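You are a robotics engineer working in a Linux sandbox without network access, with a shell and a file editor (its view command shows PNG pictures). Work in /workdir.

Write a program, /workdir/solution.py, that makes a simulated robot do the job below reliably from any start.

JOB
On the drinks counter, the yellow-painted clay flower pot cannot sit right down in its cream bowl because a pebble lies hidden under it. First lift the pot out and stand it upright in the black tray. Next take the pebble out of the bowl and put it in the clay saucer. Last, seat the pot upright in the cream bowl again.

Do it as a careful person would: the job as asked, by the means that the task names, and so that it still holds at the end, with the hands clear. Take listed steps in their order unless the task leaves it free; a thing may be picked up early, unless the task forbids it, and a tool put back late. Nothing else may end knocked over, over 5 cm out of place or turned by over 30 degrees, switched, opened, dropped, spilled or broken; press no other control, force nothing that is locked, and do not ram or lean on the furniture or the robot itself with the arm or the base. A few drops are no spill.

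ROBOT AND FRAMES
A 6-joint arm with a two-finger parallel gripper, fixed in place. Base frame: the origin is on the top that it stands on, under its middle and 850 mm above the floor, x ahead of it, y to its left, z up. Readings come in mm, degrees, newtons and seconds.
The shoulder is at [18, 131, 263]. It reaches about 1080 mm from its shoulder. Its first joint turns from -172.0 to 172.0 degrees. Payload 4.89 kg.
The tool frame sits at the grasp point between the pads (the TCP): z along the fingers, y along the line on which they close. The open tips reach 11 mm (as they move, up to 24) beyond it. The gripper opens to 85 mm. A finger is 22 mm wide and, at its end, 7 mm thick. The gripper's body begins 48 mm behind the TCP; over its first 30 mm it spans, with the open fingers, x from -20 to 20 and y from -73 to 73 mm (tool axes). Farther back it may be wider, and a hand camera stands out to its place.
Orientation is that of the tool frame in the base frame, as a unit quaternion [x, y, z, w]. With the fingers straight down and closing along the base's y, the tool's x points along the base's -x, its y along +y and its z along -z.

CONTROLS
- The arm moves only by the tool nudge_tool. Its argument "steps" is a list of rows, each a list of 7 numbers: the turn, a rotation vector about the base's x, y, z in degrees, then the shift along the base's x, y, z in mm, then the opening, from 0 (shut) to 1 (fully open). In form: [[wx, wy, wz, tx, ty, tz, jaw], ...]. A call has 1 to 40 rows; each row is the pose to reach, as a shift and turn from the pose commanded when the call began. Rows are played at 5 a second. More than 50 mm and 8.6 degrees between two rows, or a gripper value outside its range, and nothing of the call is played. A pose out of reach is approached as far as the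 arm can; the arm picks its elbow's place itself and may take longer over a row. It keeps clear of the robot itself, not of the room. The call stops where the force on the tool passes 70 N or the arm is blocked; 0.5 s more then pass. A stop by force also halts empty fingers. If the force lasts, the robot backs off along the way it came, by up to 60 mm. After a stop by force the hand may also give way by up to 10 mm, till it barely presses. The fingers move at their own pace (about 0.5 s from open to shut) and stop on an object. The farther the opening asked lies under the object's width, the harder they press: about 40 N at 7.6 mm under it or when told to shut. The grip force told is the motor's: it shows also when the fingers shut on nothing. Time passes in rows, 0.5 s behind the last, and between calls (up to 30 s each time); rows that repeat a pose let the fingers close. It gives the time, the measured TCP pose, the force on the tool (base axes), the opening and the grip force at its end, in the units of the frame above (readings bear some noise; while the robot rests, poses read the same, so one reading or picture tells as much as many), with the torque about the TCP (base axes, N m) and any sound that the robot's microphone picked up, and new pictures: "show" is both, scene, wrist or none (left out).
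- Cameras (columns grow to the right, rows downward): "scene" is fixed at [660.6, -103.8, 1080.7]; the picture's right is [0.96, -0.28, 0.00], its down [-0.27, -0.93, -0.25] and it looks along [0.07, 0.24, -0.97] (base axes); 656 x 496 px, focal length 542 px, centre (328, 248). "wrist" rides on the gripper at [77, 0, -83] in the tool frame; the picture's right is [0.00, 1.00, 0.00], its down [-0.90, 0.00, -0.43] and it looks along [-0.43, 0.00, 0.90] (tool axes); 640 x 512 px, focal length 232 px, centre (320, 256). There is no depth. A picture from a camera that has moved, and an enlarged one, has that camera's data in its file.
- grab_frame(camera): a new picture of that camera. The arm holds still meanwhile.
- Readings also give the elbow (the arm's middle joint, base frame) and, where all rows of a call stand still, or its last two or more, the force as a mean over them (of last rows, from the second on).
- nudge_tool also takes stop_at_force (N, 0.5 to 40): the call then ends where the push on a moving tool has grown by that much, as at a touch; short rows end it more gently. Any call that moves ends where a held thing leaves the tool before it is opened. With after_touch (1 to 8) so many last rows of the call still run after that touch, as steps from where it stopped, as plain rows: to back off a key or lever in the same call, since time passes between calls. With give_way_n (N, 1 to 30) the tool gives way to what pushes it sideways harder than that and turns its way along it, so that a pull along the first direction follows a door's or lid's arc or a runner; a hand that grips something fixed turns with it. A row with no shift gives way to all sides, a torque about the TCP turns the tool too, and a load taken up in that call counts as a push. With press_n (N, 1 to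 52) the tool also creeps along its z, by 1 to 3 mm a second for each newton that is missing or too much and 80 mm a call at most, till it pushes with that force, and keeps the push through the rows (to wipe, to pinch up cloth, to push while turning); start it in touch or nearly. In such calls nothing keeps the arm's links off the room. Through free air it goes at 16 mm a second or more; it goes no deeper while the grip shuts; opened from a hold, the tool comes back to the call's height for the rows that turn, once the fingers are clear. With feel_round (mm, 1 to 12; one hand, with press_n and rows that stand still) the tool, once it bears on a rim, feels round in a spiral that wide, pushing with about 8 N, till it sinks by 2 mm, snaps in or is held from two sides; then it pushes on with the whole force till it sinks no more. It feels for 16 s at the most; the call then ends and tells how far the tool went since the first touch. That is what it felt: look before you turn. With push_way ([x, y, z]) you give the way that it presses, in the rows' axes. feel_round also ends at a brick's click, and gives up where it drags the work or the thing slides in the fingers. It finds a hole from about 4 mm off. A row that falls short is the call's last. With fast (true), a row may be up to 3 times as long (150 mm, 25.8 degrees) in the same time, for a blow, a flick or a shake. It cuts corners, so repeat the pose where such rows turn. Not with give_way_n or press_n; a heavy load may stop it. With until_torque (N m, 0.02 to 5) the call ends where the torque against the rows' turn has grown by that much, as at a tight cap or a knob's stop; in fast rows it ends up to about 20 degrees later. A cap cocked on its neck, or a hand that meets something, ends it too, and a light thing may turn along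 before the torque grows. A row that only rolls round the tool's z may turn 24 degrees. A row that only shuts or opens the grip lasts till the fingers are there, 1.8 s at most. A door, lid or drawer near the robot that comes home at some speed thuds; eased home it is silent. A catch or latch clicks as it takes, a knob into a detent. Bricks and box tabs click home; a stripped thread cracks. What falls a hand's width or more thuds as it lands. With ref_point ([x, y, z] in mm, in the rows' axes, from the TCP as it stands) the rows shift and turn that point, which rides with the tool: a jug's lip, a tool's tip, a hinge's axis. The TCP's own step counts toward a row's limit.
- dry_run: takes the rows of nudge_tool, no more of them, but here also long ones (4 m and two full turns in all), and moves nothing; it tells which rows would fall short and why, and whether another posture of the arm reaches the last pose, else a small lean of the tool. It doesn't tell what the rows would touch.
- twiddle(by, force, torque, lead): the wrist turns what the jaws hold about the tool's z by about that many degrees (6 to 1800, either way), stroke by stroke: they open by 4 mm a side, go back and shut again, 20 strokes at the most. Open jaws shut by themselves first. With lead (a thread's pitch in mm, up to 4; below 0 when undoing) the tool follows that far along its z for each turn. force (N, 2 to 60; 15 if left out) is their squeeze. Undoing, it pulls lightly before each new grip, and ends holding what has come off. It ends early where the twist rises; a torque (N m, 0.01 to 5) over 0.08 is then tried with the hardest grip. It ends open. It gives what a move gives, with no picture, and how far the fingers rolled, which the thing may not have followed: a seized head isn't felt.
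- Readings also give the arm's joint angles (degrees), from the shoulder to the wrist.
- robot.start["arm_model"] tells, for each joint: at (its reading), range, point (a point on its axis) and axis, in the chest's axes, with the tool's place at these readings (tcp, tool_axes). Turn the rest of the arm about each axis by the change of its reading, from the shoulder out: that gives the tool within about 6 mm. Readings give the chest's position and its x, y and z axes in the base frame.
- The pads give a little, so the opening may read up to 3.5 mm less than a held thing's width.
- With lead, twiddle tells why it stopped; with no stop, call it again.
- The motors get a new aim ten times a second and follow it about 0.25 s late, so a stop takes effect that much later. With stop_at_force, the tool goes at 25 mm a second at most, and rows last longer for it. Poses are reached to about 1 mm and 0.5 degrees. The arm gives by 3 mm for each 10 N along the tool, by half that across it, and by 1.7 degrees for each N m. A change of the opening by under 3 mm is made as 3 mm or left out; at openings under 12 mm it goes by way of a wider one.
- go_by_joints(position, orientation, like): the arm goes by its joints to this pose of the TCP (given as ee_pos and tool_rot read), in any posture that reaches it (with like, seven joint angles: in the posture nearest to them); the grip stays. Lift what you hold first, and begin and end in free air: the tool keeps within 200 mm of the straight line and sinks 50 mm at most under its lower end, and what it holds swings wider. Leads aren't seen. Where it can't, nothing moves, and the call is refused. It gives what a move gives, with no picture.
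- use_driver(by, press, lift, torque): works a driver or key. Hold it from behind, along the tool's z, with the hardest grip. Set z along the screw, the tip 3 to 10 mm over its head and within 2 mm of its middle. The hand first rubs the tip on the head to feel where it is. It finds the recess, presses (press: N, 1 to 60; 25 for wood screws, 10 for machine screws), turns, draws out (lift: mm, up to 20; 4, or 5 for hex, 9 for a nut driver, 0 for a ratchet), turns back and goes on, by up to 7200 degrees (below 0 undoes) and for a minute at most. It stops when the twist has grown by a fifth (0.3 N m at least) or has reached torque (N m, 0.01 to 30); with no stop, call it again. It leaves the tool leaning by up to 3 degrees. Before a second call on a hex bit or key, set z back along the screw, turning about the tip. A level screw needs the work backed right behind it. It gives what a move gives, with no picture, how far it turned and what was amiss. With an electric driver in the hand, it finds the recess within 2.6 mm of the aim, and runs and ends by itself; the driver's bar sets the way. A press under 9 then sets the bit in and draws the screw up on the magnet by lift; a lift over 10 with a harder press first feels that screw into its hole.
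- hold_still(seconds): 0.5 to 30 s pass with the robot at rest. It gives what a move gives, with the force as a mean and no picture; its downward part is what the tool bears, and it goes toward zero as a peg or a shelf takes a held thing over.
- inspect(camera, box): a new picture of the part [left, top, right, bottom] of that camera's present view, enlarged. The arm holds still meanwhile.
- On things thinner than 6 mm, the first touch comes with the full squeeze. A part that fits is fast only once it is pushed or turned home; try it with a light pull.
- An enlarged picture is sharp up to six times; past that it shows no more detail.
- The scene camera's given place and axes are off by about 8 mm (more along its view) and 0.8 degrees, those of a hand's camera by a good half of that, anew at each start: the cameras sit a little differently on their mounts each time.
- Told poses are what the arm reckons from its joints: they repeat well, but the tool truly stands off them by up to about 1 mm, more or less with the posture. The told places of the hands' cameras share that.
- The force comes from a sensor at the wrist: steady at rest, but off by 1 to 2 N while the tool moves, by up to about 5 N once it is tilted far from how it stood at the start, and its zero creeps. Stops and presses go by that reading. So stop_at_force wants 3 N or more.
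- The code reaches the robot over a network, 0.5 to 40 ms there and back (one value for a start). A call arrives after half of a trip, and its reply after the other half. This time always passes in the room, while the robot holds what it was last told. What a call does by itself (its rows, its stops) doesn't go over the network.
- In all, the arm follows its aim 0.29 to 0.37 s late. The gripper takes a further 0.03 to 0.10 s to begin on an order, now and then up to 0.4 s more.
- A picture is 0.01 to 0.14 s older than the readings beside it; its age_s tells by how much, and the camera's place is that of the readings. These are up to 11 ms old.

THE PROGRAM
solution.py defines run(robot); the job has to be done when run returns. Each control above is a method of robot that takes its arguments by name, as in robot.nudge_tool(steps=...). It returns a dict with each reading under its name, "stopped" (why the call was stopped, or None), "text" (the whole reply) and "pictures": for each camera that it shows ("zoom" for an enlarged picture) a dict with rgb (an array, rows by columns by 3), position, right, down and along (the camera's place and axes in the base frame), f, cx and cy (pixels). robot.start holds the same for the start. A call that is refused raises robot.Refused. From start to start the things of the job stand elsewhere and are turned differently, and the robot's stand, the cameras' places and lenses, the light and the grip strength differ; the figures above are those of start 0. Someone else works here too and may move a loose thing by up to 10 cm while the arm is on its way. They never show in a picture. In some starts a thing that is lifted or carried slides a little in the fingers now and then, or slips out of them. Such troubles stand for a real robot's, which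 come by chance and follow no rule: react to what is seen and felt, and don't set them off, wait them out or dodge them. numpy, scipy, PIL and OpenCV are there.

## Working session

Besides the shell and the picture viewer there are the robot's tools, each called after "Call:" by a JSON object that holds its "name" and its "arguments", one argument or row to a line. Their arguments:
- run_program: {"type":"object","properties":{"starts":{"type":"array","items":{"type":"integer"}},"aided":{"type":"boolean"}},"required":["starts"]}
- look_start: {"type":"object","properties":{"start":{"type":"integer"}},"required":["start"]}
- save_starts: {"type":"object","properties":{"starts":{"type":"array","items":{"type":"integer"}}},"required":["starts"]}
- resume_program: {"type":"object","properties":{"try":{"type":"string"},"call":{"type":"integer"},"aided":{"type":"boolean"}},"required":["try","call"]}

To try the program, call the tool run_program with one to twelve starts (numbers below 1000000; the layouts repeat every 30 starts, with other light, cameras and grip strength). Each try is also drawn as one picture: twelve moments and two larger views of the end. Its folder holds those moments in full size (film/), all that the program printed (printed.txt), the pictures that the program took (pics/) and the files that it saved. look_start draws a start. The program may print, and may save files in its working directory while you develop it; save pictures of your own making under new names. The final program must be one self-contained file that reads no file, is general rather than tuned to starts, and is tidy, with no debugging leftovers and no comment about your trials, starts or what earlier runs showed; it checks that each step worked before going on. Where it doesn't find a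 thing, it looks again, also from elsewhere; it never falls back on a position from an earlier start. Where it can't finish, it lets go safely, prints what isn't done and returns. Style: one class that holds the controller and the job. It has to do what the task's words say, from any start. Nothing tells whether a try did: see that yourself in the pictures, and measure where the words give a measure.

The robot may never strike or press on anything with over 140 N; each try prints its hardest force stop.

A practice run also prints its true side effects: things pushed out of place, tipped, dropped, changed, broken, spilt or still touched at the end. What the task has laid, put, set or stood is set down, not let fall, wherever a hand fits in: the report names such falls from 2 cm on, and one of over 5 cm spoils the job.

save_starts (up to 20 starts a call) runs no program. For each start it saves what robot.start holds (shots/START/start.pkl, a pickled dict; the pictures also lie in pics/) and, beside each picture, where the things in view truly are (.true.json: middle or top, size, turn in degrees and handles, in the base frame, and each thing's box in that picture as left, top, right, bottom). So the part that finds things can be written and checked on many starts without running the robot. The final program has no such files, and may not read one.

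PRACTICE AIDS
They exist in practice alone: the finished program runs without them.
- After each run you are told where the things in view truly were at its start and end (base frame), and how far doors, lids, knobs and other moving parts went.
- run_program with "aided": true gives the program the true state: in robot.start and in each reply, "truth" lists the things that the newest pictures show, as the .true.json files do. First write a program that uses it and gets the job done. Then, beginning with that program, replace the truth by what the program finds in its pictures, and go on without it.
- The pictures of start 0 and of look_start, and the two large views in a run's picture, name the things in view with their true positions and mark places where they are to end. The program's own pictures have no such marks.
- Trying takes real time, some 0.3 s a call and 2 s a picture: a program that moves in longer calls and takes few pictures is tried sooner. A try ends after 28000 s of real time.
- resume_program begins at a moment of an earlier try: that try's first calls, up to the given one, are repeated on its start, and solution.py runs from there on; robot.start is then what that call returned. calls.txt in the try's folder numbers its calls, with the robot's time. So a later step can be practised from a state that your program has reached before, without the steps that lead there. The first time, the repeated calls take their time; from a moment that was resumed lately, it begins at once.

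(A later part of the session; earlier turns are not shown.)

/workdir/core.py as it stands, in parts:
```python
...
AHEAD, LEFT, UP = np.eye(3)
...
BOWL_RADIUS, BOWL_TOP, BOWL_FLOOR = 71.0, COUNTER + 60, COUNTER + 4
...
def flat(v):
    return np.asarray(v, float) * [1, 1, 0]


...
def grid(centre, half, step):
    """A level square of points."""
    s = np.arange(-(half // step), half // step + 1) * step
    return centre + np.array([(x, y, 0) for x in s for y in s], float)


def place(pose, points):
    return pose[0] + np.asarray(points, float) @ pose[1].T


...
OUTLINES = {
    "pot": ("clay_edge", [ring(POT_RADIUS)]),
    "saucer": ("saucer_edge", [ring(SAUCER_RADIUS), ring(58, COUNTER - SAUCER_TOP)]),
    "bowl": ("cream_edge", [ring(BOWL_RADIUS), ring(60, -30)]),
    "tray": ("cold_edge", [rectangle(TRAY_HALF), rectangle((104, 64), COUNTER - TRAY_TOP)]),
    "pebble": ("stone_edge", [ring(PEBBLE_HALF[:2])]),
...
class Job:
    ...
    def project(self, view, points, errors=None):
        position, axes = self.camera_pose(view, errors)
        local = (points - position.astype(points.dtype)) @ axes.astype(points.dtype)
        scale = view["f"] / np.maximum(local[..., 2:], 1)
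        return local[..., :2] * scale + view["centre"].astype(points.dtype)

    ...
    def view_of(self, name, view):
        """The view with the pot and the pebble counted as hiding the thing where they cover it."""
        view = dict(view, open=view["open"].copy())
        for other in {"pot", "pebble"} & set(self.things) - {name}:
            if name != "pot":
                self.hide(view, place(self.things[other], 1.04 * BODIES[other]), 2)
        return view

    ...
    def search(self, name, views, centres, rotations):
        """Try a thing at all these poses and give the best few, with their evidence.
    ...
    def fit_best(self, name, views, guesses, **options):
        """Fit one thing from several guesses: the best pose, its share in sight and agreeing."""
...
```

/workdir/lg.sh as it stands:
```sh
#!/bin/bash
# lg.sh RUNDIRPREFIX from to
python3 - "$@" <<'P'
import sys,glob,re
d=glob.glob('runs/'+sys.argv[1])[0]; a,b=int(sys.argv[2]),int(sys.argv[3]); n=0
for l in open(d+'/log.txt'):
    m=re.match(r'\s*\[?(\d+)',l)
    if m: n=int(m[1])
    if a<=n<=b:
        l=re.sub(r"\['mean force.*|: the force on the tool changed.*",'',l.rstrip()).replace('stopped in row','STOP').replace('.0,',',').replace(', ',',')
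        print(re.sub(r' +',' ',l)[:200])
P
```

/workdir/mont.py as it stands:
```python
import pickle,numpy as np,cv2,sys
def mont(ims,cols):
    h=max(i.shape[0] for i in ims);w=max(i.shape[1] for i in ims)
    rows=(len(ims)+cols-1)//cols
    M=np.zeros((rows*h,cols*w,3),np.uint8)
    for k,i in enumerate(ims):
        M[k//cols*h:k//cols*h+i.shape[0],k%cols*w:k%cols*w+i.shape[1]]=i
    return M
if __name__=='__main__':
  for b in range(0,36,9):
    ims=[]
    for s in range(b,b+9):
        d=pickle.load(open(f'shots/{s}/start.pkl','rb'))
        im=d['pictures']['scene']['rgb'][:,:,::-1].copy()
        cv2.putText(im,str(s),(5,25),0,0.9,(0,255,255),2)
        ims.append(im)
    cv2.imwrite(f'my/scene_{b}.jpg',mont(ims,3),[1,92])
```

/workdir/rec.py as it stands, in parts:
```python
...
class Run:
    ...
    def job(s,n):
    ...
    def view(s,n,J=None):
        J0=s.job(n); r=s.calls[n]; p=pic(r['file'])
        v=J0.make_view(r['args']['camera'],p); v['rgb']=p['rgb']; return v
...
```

```bash
cd /workdir && ./lg.sh 010_start11 38 96
```

```text
 [38] measure pot w True [551.8 91.6 93.8] lean 2.1 ERR [-5.2 -3.4 6.8] tilt 0 yaw -95.0 ev1.10,0.20 s1.00a0.98
 [38] fit_pot pot [557.5 91.6 85.5] lean 2.9 ERR [ 0.5 -3.4 -1.5] tilt 0 yaw -95.0 s1.00a0.96
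 [38] measure tray w True [559.3 88.1 54.1] yaw 137 ERR [ 0.3 -0.9] tilt 0 yaw -43.0 ev0.60 s0.48a1.00
 [39] measure bowl s True [886.8 78.2 90. ] ERR [-0.2 -0.8] tilt 0 yaw -92.0 ev0.95,0.42,0.21 s1.00a1.00
40 pebble_in_saucer>examine 75.2 [883.5,113.7,192.5] F [-0.5,-0.6,0.6] gap 44.0 0.1 q [50,-94]
 [41] measure bowl w True [887.5 78.2 90.4] ERR [ 0.5 -0.8] tilt 0 yaw -92.0 ev0.82 s0.88a1.00
42 pebble_in_saucer>examine 76.5 [885.3,97.6,144.7] F [-0.2,0,0.7] gap 44.0 0.1 q [53,-98]
 [43] measure pebble w True [887.8 77.1 45.6] yaw -90 ERR [-1.2 -2.9 -0.4] tilt 0 yaw -92.0 s1.00a0.56 s1.00a0.90 s1.00a0.90 s1.00a0.56
 [43] measure bowl w True [887.4 78. 90.8] ERR [ 0.4 -1. ] tilt 0 yaw -92.0 ev0.78,0.17 s0.79a1.00
44 pick_pebble>set_gap 78.4 [885.6,97.6,144.6] F [-0.3,0.2,0.7] gap 54.9 0.1 q [53,-98] 
45 pick_pebble 79.6 [887.2,78.8,123.7] F [0.2,-0.2,0.8] gap 54.9 0.1 q [54,-92]
 [46] measure pebble w True [887.8 76.4 45.6] yaw -92 ERR [-1.2 -3.6 -0.4] tilt 0 yaw -92.0 s0.94a0.31 s1.00a0.25 s1.00a0.42 s1.00a0.98
47 pick_pebble 80.8 [888.9,77.6,120.6] F [-0.1,-0.2,0.4] gap 54.9 0.1 q [53,-91]
48 pick_pebble 83.5 [886.7,77.6,72.6] F [0.1,-0.2,0.9] gap 54.9 0.0 q [55,-91]
49 pick_pebble>lower 86.2 [888.1,77.2,58.7] F [0.2,0.4,0.8] gap 54.9 0.0 q [56,-91]
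50 pick_pebble>grasp>set_gap 87.9 [888.2,77.3,59.0] F [0,-0.4,1.2] gap 40.3 26.4 q [56,-91] 
51 pick_pebble 89.6 [888.1,77.5,107.1] F [0.2,-0.2,0.0] gap 11.5 0.0 q [54,-91] ['STOP 6: the held thing left the tool; the commanded pose is now the measured one']
!! Setback: the pebble slipped out of the fingers
52 back_off>set_gap 91.7 [888.2,77.4,107.5] F [0.3,0,0.4] gap 44.5 0.0 q [54,-91] 
53 back_off 94.0 [887.9,79.8,177.2] F [-0.4,-0.4,-0.4] gap 44.5 0.1 q [51,-90]
54 pebble_in_saucer>examine 95.2 [884.4,113.5,186.8] F [-0.1,-0.8,1.1] gap 44.5 0.0 q [50,-94]
 [55] measure pebble w True [890.8 71.8 45.6] yaw -78 ERR [-0.2 -3.2 -0.4] tilt 0 yaw -78.0 s1.00a0.29 s1.00a0.56 s1.00a0.83 s1.00a0.94
56 pebble_in_saucer>examine 96.6 [888.1,107.9,139.0] F [0.1,-0.2,0.6] gap 44.5 0.1 q [51,-94]
 [57] measure pebble w True [891.3 71.8 45.7] yaw -77 ERR [ 0.3 -3.2 -0.3] tilt 0 yaw -78.0 s1.00a0.23 s1.00a0.56 s1.00a0.94 s1.00a0.96
 [57] measure bowl w True [887.5 77.8 90.7] ERR [ 0.5 -0.2] tilt 0 yaw -92.0 ev0.78,0.16 s0.79a1.00
58 pick_pebble>set_gap 98.5 [888.1,107.8,139.0] F [0.3,-0.3,0.5] gap 55.7 0.0 q [51,-94] 
59 pick_pebble 99.7 [891,73.6,123.8] F [-0.2,0.2,0.3] gap 55.7 0.0 q [54,-106]
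 [60] measure pebble w True [891.9 69.9 45.7] yaw 101 ERR [ 0.9 -5.1 -0.3] tilt 0 yaw -78.0 s1.00a0.46 s1.00a0.35 s1.00a0.81 s1.00a0.90
61 pick_pebble 100.8 [891.2,70.6,120.9] F [0.3,0,0.6] gap 55.7 0.1 q [54,-104]
62 pick_pebble 103.5 [891.9,71.4,72.8] F [0.3,-0.1,0.8] gap 55.7 0.0 q [55,-104]
63 pick_pebble>lower 106.2 [891.8,71.3,58.0] F [0,0.2,0.6] gap 55.7 0.1 q [55,-104]
64 pick_pebble>grasp>set_gap 108.0 [892,71.4,58.3] F [-0.1,0,0.5] gap 40.3 27.4 q [56,-104] 
65 pick_pebble 109.8 [892,71.2,117.1] F [0.1,0,-0.3] gap 12.3 0.1 q [54,-104] ['STOP 7: the held thing left the tool; the commanded pose is now the measured one']
!! Setback: the pebble slipped out of the fingers
66 back_off>set_gap 111.5 [891.9,71.2,117.0] F [0.4,-0.2,-0.1] gap 44.5 0.0 q [54,-104] 
67 back_off 113.8 [891.8,73.7,186.7] F [0.3,-0.4,-0.5] gap 44.5 0.2 q [50,-104]
68 pebble_in_saucer>examine 115.0 [889,106,197.6] F [0.2,-0.7,0.3] gap 44.5 0.0 q [48,-94]
 [69] measure pebble w True [897.3 67.6 45.5] yaw -82 ERR [-0.7 -2.4 -0.5] tilt 0 yaw -80.0 s1.00a0.71 s1.00a0.52 s1.00a0.38 s1.00a0.96
70 pebble_in_saucer>examine 116.4 [894.5,104.8,138.9] F [0.4,-0.1,0.8] gap 44.5 0.1 q [49,-94]
 [71] measure pebble w True [897.9 68.7 45.6] yaw -88 ERR [-0.1 -1.3 -0.4] tilt 0 yaw -80.0 s1.00a0.77 s1.00a0.48 s1.00a0.33 s1.00a0.98
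 [71] measure bowl w True [887.7 76.7 90.8] ERR [-0.3 -0.3] tilt 0 yaw -92.0 ev0.79,0.17,0.15 s0.79a1.00
72 pick_pebble>set_gap 118.3 [894.5,104.8,139.8] F [0,-0.2,0.7] gap 55.7 0.1 q [49,-94] 
73 pick_pebble 119.5 [896.3,70.1,125.1] F [0,0.4,0.4] gap 55.7 0.0 q [58,-96]
 [74] measure pebble w True [897.5 67.9 45.5] yaw 101 ERR [-0.5 -2.1 -0.5] tilt 0 yaw -80.0 ev0.98,0.38,0.35 s1.00a0.98
75 pick_pebble 120.8 [896,68.8,122.4] F [0.1,0,0.2] gap 55.7 0.1 q [59,-104]
76 pick_pebble 123.5 [896.1,69,74.3] F [0.2,0.1,1.1] gap 55.7 0.0 q [60,-104]
77 pick_pebble>lower 126.2 [891,67.3,61.1] F [0.5,0.4,0.6] gap 55.7 0.1 q [62,-105]
78 pick_pebble>grasp>set_gap 127.9 [891,67.3,61.6] F [-0.5,0.3,3.3] gap 40.9 26.6 q [62,-105] 
79 pick_pebble 130.0 [890.5,67.6,123.1] F [-0.1,0.2,-0.4] gap 12.0 0.0 q [61,-105] ['STOP 8: the held thing left the tool; the commanded pose is now the measured one']
!! Setback: the pebble slipped out of the fingers
80 back_off>set_gap 131.7 [890.5,67.6,123.1] F [0.2,0.4,-0.6] gap 44.0 0.1 q [61,-105] 
81 back_off 134.0 [888.1,69.5,193.2] F [0.3,0,-0.5] gap 44.0 0.0 q [58,-104]
82 pebble_in_saucer>examine 135.2 [888.4,104,199.2] F [0.3,-0.9,0.2] gap 44.0 0.0 q [48,-94]
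 [83] measure pebble w True [893.1 66.9 45.5] yaw -75 ERR [-0.9 -3.1 -0.5] tilt 0 yaw -72.0 s1.00a0.56 s1.00a0.73 s1.00a0.92 s1.00a0.88
84 pebble_in_saucer>examine 136.6 [890.3,103.2,139.2] F [0.5,-0.5,0.3] gap 44.0 0.1 q [51,-94]
 [85] measure pebble w True [893.1 67.2 45.5] yaw -73 ERR [-0.9 -2.8 -0.5] tilt 0 yaw -72.0 s1.00a0.50 s1.00a0.21 s1.00a0.73 s1.00a1.00
 [85] measure bowl w True [888.3 75.9 90.7] ERR [ 0.3 -0.1] tilt 0 yaw -92.0 ev0.80,0.16,0.10 s0.79a1.00
86 pick_pebble>set_gap 138.5 [890.5,103.3,139.0] F [0.2,-0.7,0.8] gap 54.9 0.1 q [51,-94] 
87 pick_pebble 139.7 [892.8,68.7,123.6] F [0,0.4,0.0] gap 54.9 0.0 q [54,-110]
 [88] measure pebble w True [893.6 66.6 45.6] yaw 111 ERR [-0.4 -3.4 -0.4] tilt 0 yaw -72.0 ev0.93,0.38,0.35 s1.00a0.96
89 pick_pebble 140.8 [893,67.1,120.3] F [0.4,-0.1,0.6] gap 54.9 0.2 q [55,-114]
90 pick_pebble 143.5 [893.3,67.4,72.9] F [-0.1,0.2,0.8] gap 54.9 0.1 q [56,-114]
91 pick_pebble>lower 146.2 [893.2,67.9,58.2] F [0,-0.4,0.6] gap 54.9 0.0 q [56,-114]
92 pick_pebble>grasp>set_gap 147.9 [893.2,67.9,58.5] F [0.3,-0.2,1.9] gap 40.9 26.8 q [56,-114] 
93 pick_pebble 150.4 [892.7,68.3,128.1] F [0.2,-0.2,-0.9] gap 40.9 26.9 q [54,-114]
94 put_pebble 151.6 [892.8,68.4,168.5] F [0.4,-0.4,-1.2] gap 40.9 26.8 q [52,-114]
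95 put_pebble 155.3 [1103.8,78.8,102.0] F [0.1,0.2,0.1] gap 40.9 26.5 q [18,-166]
 [96] measure saucer w True [1110.5 79.6 49.9] ERR [-1.5 -0.4] tilt 0 yaw -27.0 ev0.58,0.14,0.12 s0.46a1.00
```

```bash
cd /workdir && cp solution.py my/solution_dev_keep.py && cat > solution.py <<'E'
def run(robot):
    j=12/85
    for k in range(4):
        r=robot.hold_still(seconds=1.5); print('hold',r['ee_pos'],r['finger_gap'],r['gripper_force'],r['contact_force'])
    for k in range(14):
        r=robot.nudge_tool(steps=[[0,0,0,0,0,3,j],[0,0,0,0,0,6,j]]); print('lift',r['ee_pos'],r['finger_gap'],r['gripper_force'],r['contact_force'],r['stopped'])
        if k in (1,5): robot.grab_frame(camera='wrist')
        if r['finger_gap']<15: break
E
sed -n 46,54p runs/010_start11/calls.txt | cut -c1-200
```

```text
46 79.6 s grab_frame
47 80.8 s nudge_tool
48 83.5 s nudge_tool
49 86.2 s nudge_tool
50 87.9 s nudge_tool
51 89.6 s nudge_tool
52 91.7 s nudge_tool
53 94.0 s nudge_tool
54 95.2 s nudge_tool
```

Call:
{"name": "resume_program", "arguments": {
  "try": "010_start11",
  "call": 50
}}

```text
start 11: the program ran to its end; ended at 100 s after 8 calls; force stops 0; side effects: bench pebble is still touched; picture: runs/011_start11/film.png
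truly, at the start (base frame, mm): painted flower pot middle [870.0, 79.0, 107.0], turned -89.0 degrees; soil block tray middle [559.0, 89.0, 43.0], turned -43.0 degrees; large clay saucer middle [1112.0, 80.0, 41.0], turned -27.0 degrees; snack bowl middle [889.0, 80.0, 61.0], turned -90.0 degrees
truly, at the end (base frame, mm): painted flower pot middle [557.0, 95.0, 87.0], turned -95.0 degrees; soil block tray middle [559.0, 89.0, 43.0], turned -43.0 degrees; painted pebble middle [888.0, 72.0, 46.0], turned -101.0 degrees; large clay saucer middle [1112.0, 80.0, 41.0], turned -27.0 degrees; snack bowl middle [887.0, 79.0, 61.0], turned -92.0 degrees; kettle switch middle [653.0, -113.0, 68.0], turned to 0.0 degrees (shut 0.0, open 14.0); popcorn maker switch middle [1014.0, -204.0, 163.0], turned to -0.0 degrees (shut 0.0, open 44.0); kettle base middle [708.0, -210.0, 42.0], turned 180.0 degrees; kettle middle [677.0, -210.0, 144.0], turned -180.0 degrees; kettle lid middle [705.0, -211.0, 245.0], turned to -0.0 degrees (shut 0.0, open 82.0)
truly, parts that move: kettle lid turns from 0 (shut) to 82 (open) degrees: -0 at the start, -0 to -0 on the way, -0 at the end; popcorn maker switch turns from 0 (shut) to 44 (open) degrees: -0 at the start, -0 to -0 on the way, -0 at the end; kettle switch turns from 0 (shut) to 14 (open) degrees: 0 at the start, 0 to 0 on the way, 0 at the end; spoons drawer slides from 0 (shut) to 330 (open) mm: 0 at the start, 0 to 0 on the way, 0 at the end; drink mats drawer slides from 0 (shut) to 330 (open) mm: 0 at the start, 0 to 0 on the way, 0 at the end
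hold [888.3, 77.5, 59.0] 40.3 26.9 [-0.2, -0.4, 0.9]
hold [888.3, 77.5, 59.0] 40.3 27.2 [0.1, -0.3, 1.0]
hold [888.3, 77.5, 59.0] 40.3 27.0 [0.2, 0.1, 1.0]
hold [888.3, 77.5, 59.0] 40.3 26.8 [0.6, 0.1, 0.6]
lift [888.0, 77.4, 64.2] 40.3 26.6 [0.0, -0.3, -0.7] None
lift [887.9, 77.1, 70.4] 40.3 27.2 [0.1, -0.4, -0.9] None
lift [888.4, 77.2, 78.7] 11.5 0.3 [0.5, 0.1, 0.1] stopped in row 2: the held thing left the tool; the commanded pose is now the measured one
```

```bash
cd /workdir && cp my/solution_dev_keep.py solution.py && cat rec.py && sed -n 1,40p t6.py
```

```text
import pickle,glob,json,types,numpy as np,cv2,os
from core import *
from mont import mont
np.set_printoptions(precision=1,suppress=True,linewidth=200)
def pic(f):
    c=json.load(open(f+'.json')); c={k:(np.array(v) if isinstance(v,list) else v) for k,v in c.items()}; c['rgb']=cv2.imread(f+'.png')[:,:,::-1]; return c
class Run:
    def __init__(s,pre):
        s.dir=f'runs/{pre}' if os.path.isdir(f'runs/{pre}') else sorted(glob.glob(f'runs/{pre}*'))[0]; s.calls={}
        f=open(s.dir+'/rec.pkl','rb')
        files=[x[:-4] for x in sorted(glob.glob(s.dir+'/pics/*.png'),key=lambda x:int(os.path.basename(x).split('_')[0])) if not os.path.basename(x).startswith('000')]
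        while True:
            try: r=pickle.load(f)
            except EOFError: break
            if r['name'] in('grab_frame','inspect') and files: r['file']=files.pop(0)
            s.calls[r['n']]=r
        s.start=int(s.dir.split('start')[1].split('_')[0])
    def job(s,n):
        r=s.calls[n]
        d=pickle.load(open(s.dir+'/start.pkl','rb')) if os.path.exists(s.dir+'/start.pkl') else pickle.load(open(f'shots/{s.start}/start.pkl','rb'))
        J=Job(types.SimpleNamespace(start=d))
        J.things=dict(r['things']); J.camera_errors=dict(r['errors']); J.holding=r['holding']; J.in_hand=r['in_hand']
        k=n
        while k and 'ee_pos' not in s.calls[k]['reply']: k-=1
        if k: J.note(s.calls[k]['reply'])
        return J
    def view(s,n,J=None):
        J0=s.job(n); r=s.calls[n]; p=pic(r['file'])
        v=J0.make_view(r['args']['camera'],p); v['rgb']=p['rgb']; return v
    def T(s,n): return s.calls[n]['T']
from rec import *
R=Run('007')
def over(J,v,P,box=None,sc=3,col=(0,255,0),im=None,err=None):
    uv=J.project(v,P,err)
    if box is None:
        lo=uv.min(0)-15; hi=uv.max(0)+15; box=(int(max(lo[0],0)),int(max(lo[1],0)),int(hi[0]),int(hi[1]))
    if im is None: im=cv2.resize(np.ascontiguousarray(v['rgb'][box[1]:box[3],box[0]:box[2],::-1]),None,fx=sc,fy=sc,interpolation=cv2.INTER_CUBIC)
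    for u in uv: cv2.circle(im,tuple(np.round(((u-box[:2])+.5)*sc-.5).astype(int)),1,col,-1)
    return im,box
Z=dict(wrist=np.zeros(6),scene=np.zeros(6))
if __name__=='__main__':
  ims=[]
  for n in (36,38):
    J=R.job(n); v=R.view(n); c=np.array(R.T(n)['pot']['centre'])
    im,b=over(J,v,c+ring(60,53.5),err=Z,sc=4); ims.append(im)
    pts,nor,ed,_=J.find_edges('pot',v,(c+[0,0,53.5],np.eye(3)),6,Z)
    for u in ed: cv2.circle(im,tuple(np.round(((u-b[:2])+.5)*4-.5).astype(int)),1,(255,0,0),-1)
  for n in (22,29):
    J=R.job(n); v=R.view(n); t=R.T(n)['tray']; c=np.array(t['centre']); c[2]=55; pose=(c,turn([0,0,t['yaw']]))
    im,b=over(J,v,place(pose,np.vstack(OUTLINES['tray'][1])),err=Z,sc=2); ims.append(im)
    pts,nor,ed,_=J.find_edges('tray',J.without_pot(v),pose,6,Z)
    for u in ed: cv2.circle(im,tuple(np.round(((u-b[:2])+.5)*2-.5).astype(int)),1,(255,0,0),-1)
  cv2.imwrite('my/a.png',mont(ims,2))
```

```bash
cd /workdir && cat > ov.py <<'E'
from rec import *
def over(J,v,P,box=None,sc=3,col=(0,255,0),im=None,err=None):
    uv=J.project(v,P,err)
    if box is None:
        lo=uv.min(0)-25; hi=uv.max(0)+25; box=(int(max(lo[0],0)),int(max(lo[1],0)),int(hi[0]),int(hi[1]))
    if im is None: im=cv2.resize(np.ascontiguousarray(v['rgb'][box[1]:box[3],box[0]:box[2],::-1]),None,fx=sc,fy=sc,interpolation=cv2.INTER_CUBIC)
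    for u in uv: cv2.circle(im,tuple(np.round(((u-box[:2])+.5)*sc-.5).astype(int)),1,col,-1)
    return im,box
E
cat > t11.py <<'E'
from ov import *
R=Run('010_start0'); ims=[]
for n in (100,102,104,118):
    J=R.job(103 if n<110 else 119); J.calibrated=True; v=R.view(n)
    im,b=over(J,v,place(J.things['bowl'],np.vstack(OUTLINES['bowl'][1])),sc=3); ims.append(im)
    w=J.view_of('bowl',v)
    f=J.search('bowl',[w],grid(flat(J.things['bowl'][0]),140,7)+UP*BOWL_TOP,[np.eye(3)]); print(n,[(round(e,2),p[0]) for e,p in f], J.fit_best('bowl',[w],[J.things['bowl']]))
    c=cv2.resize((255*w['cream']*(0.3+0.7*w['open']))[b[1]:b[3],b[0]:b[2]].astype(np.uint8),None,fx=3,fy=3); ims.append(cv2.cvtColor(c,cv2.COLOR_GRAY2BGR))
cv2.imwrite('my/a.png',mont(ims,4))
E
python3 t11.py
```

```text
100 [(0.27, array([922.5,  72.6,  90. ]))] ((array([899.1,  83.5,  90.2]), array([[1., 0., 0.],
       [0., 1., 0.],
       [0., 0., 1.]])), np.float64(0.25), np.float64(1.0))
102 [(0.31, array([929.5,  86.6,  90. ]))] ((array([898.7,  81.3,  90.3]), array([[1., 0., 0.],
       [0., 1., 0.],
       [0., 0., 1.]])), np.float64(0.3958333333333333), np.float64(1.0))
104 [(0.39, array([901.5,  79.6,  90. ]))] ((array([901.5,  79.6,  90.2]), array([[1., 0., 0.],
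       [0., 1., 0.],
       [0., 0., 1.]])), np.float64(0.0), np.float64(0.0))
118 [(0.29, array([905.7,  81.7,  90. ]))] ((array([898.7,  81.7,  90.2]), array([[1., 0., 0.],
       [0., 1., 0.],
       [0., 0., 1.]])), np.float64(0.4166666666666667), np.float64(1.0))
```

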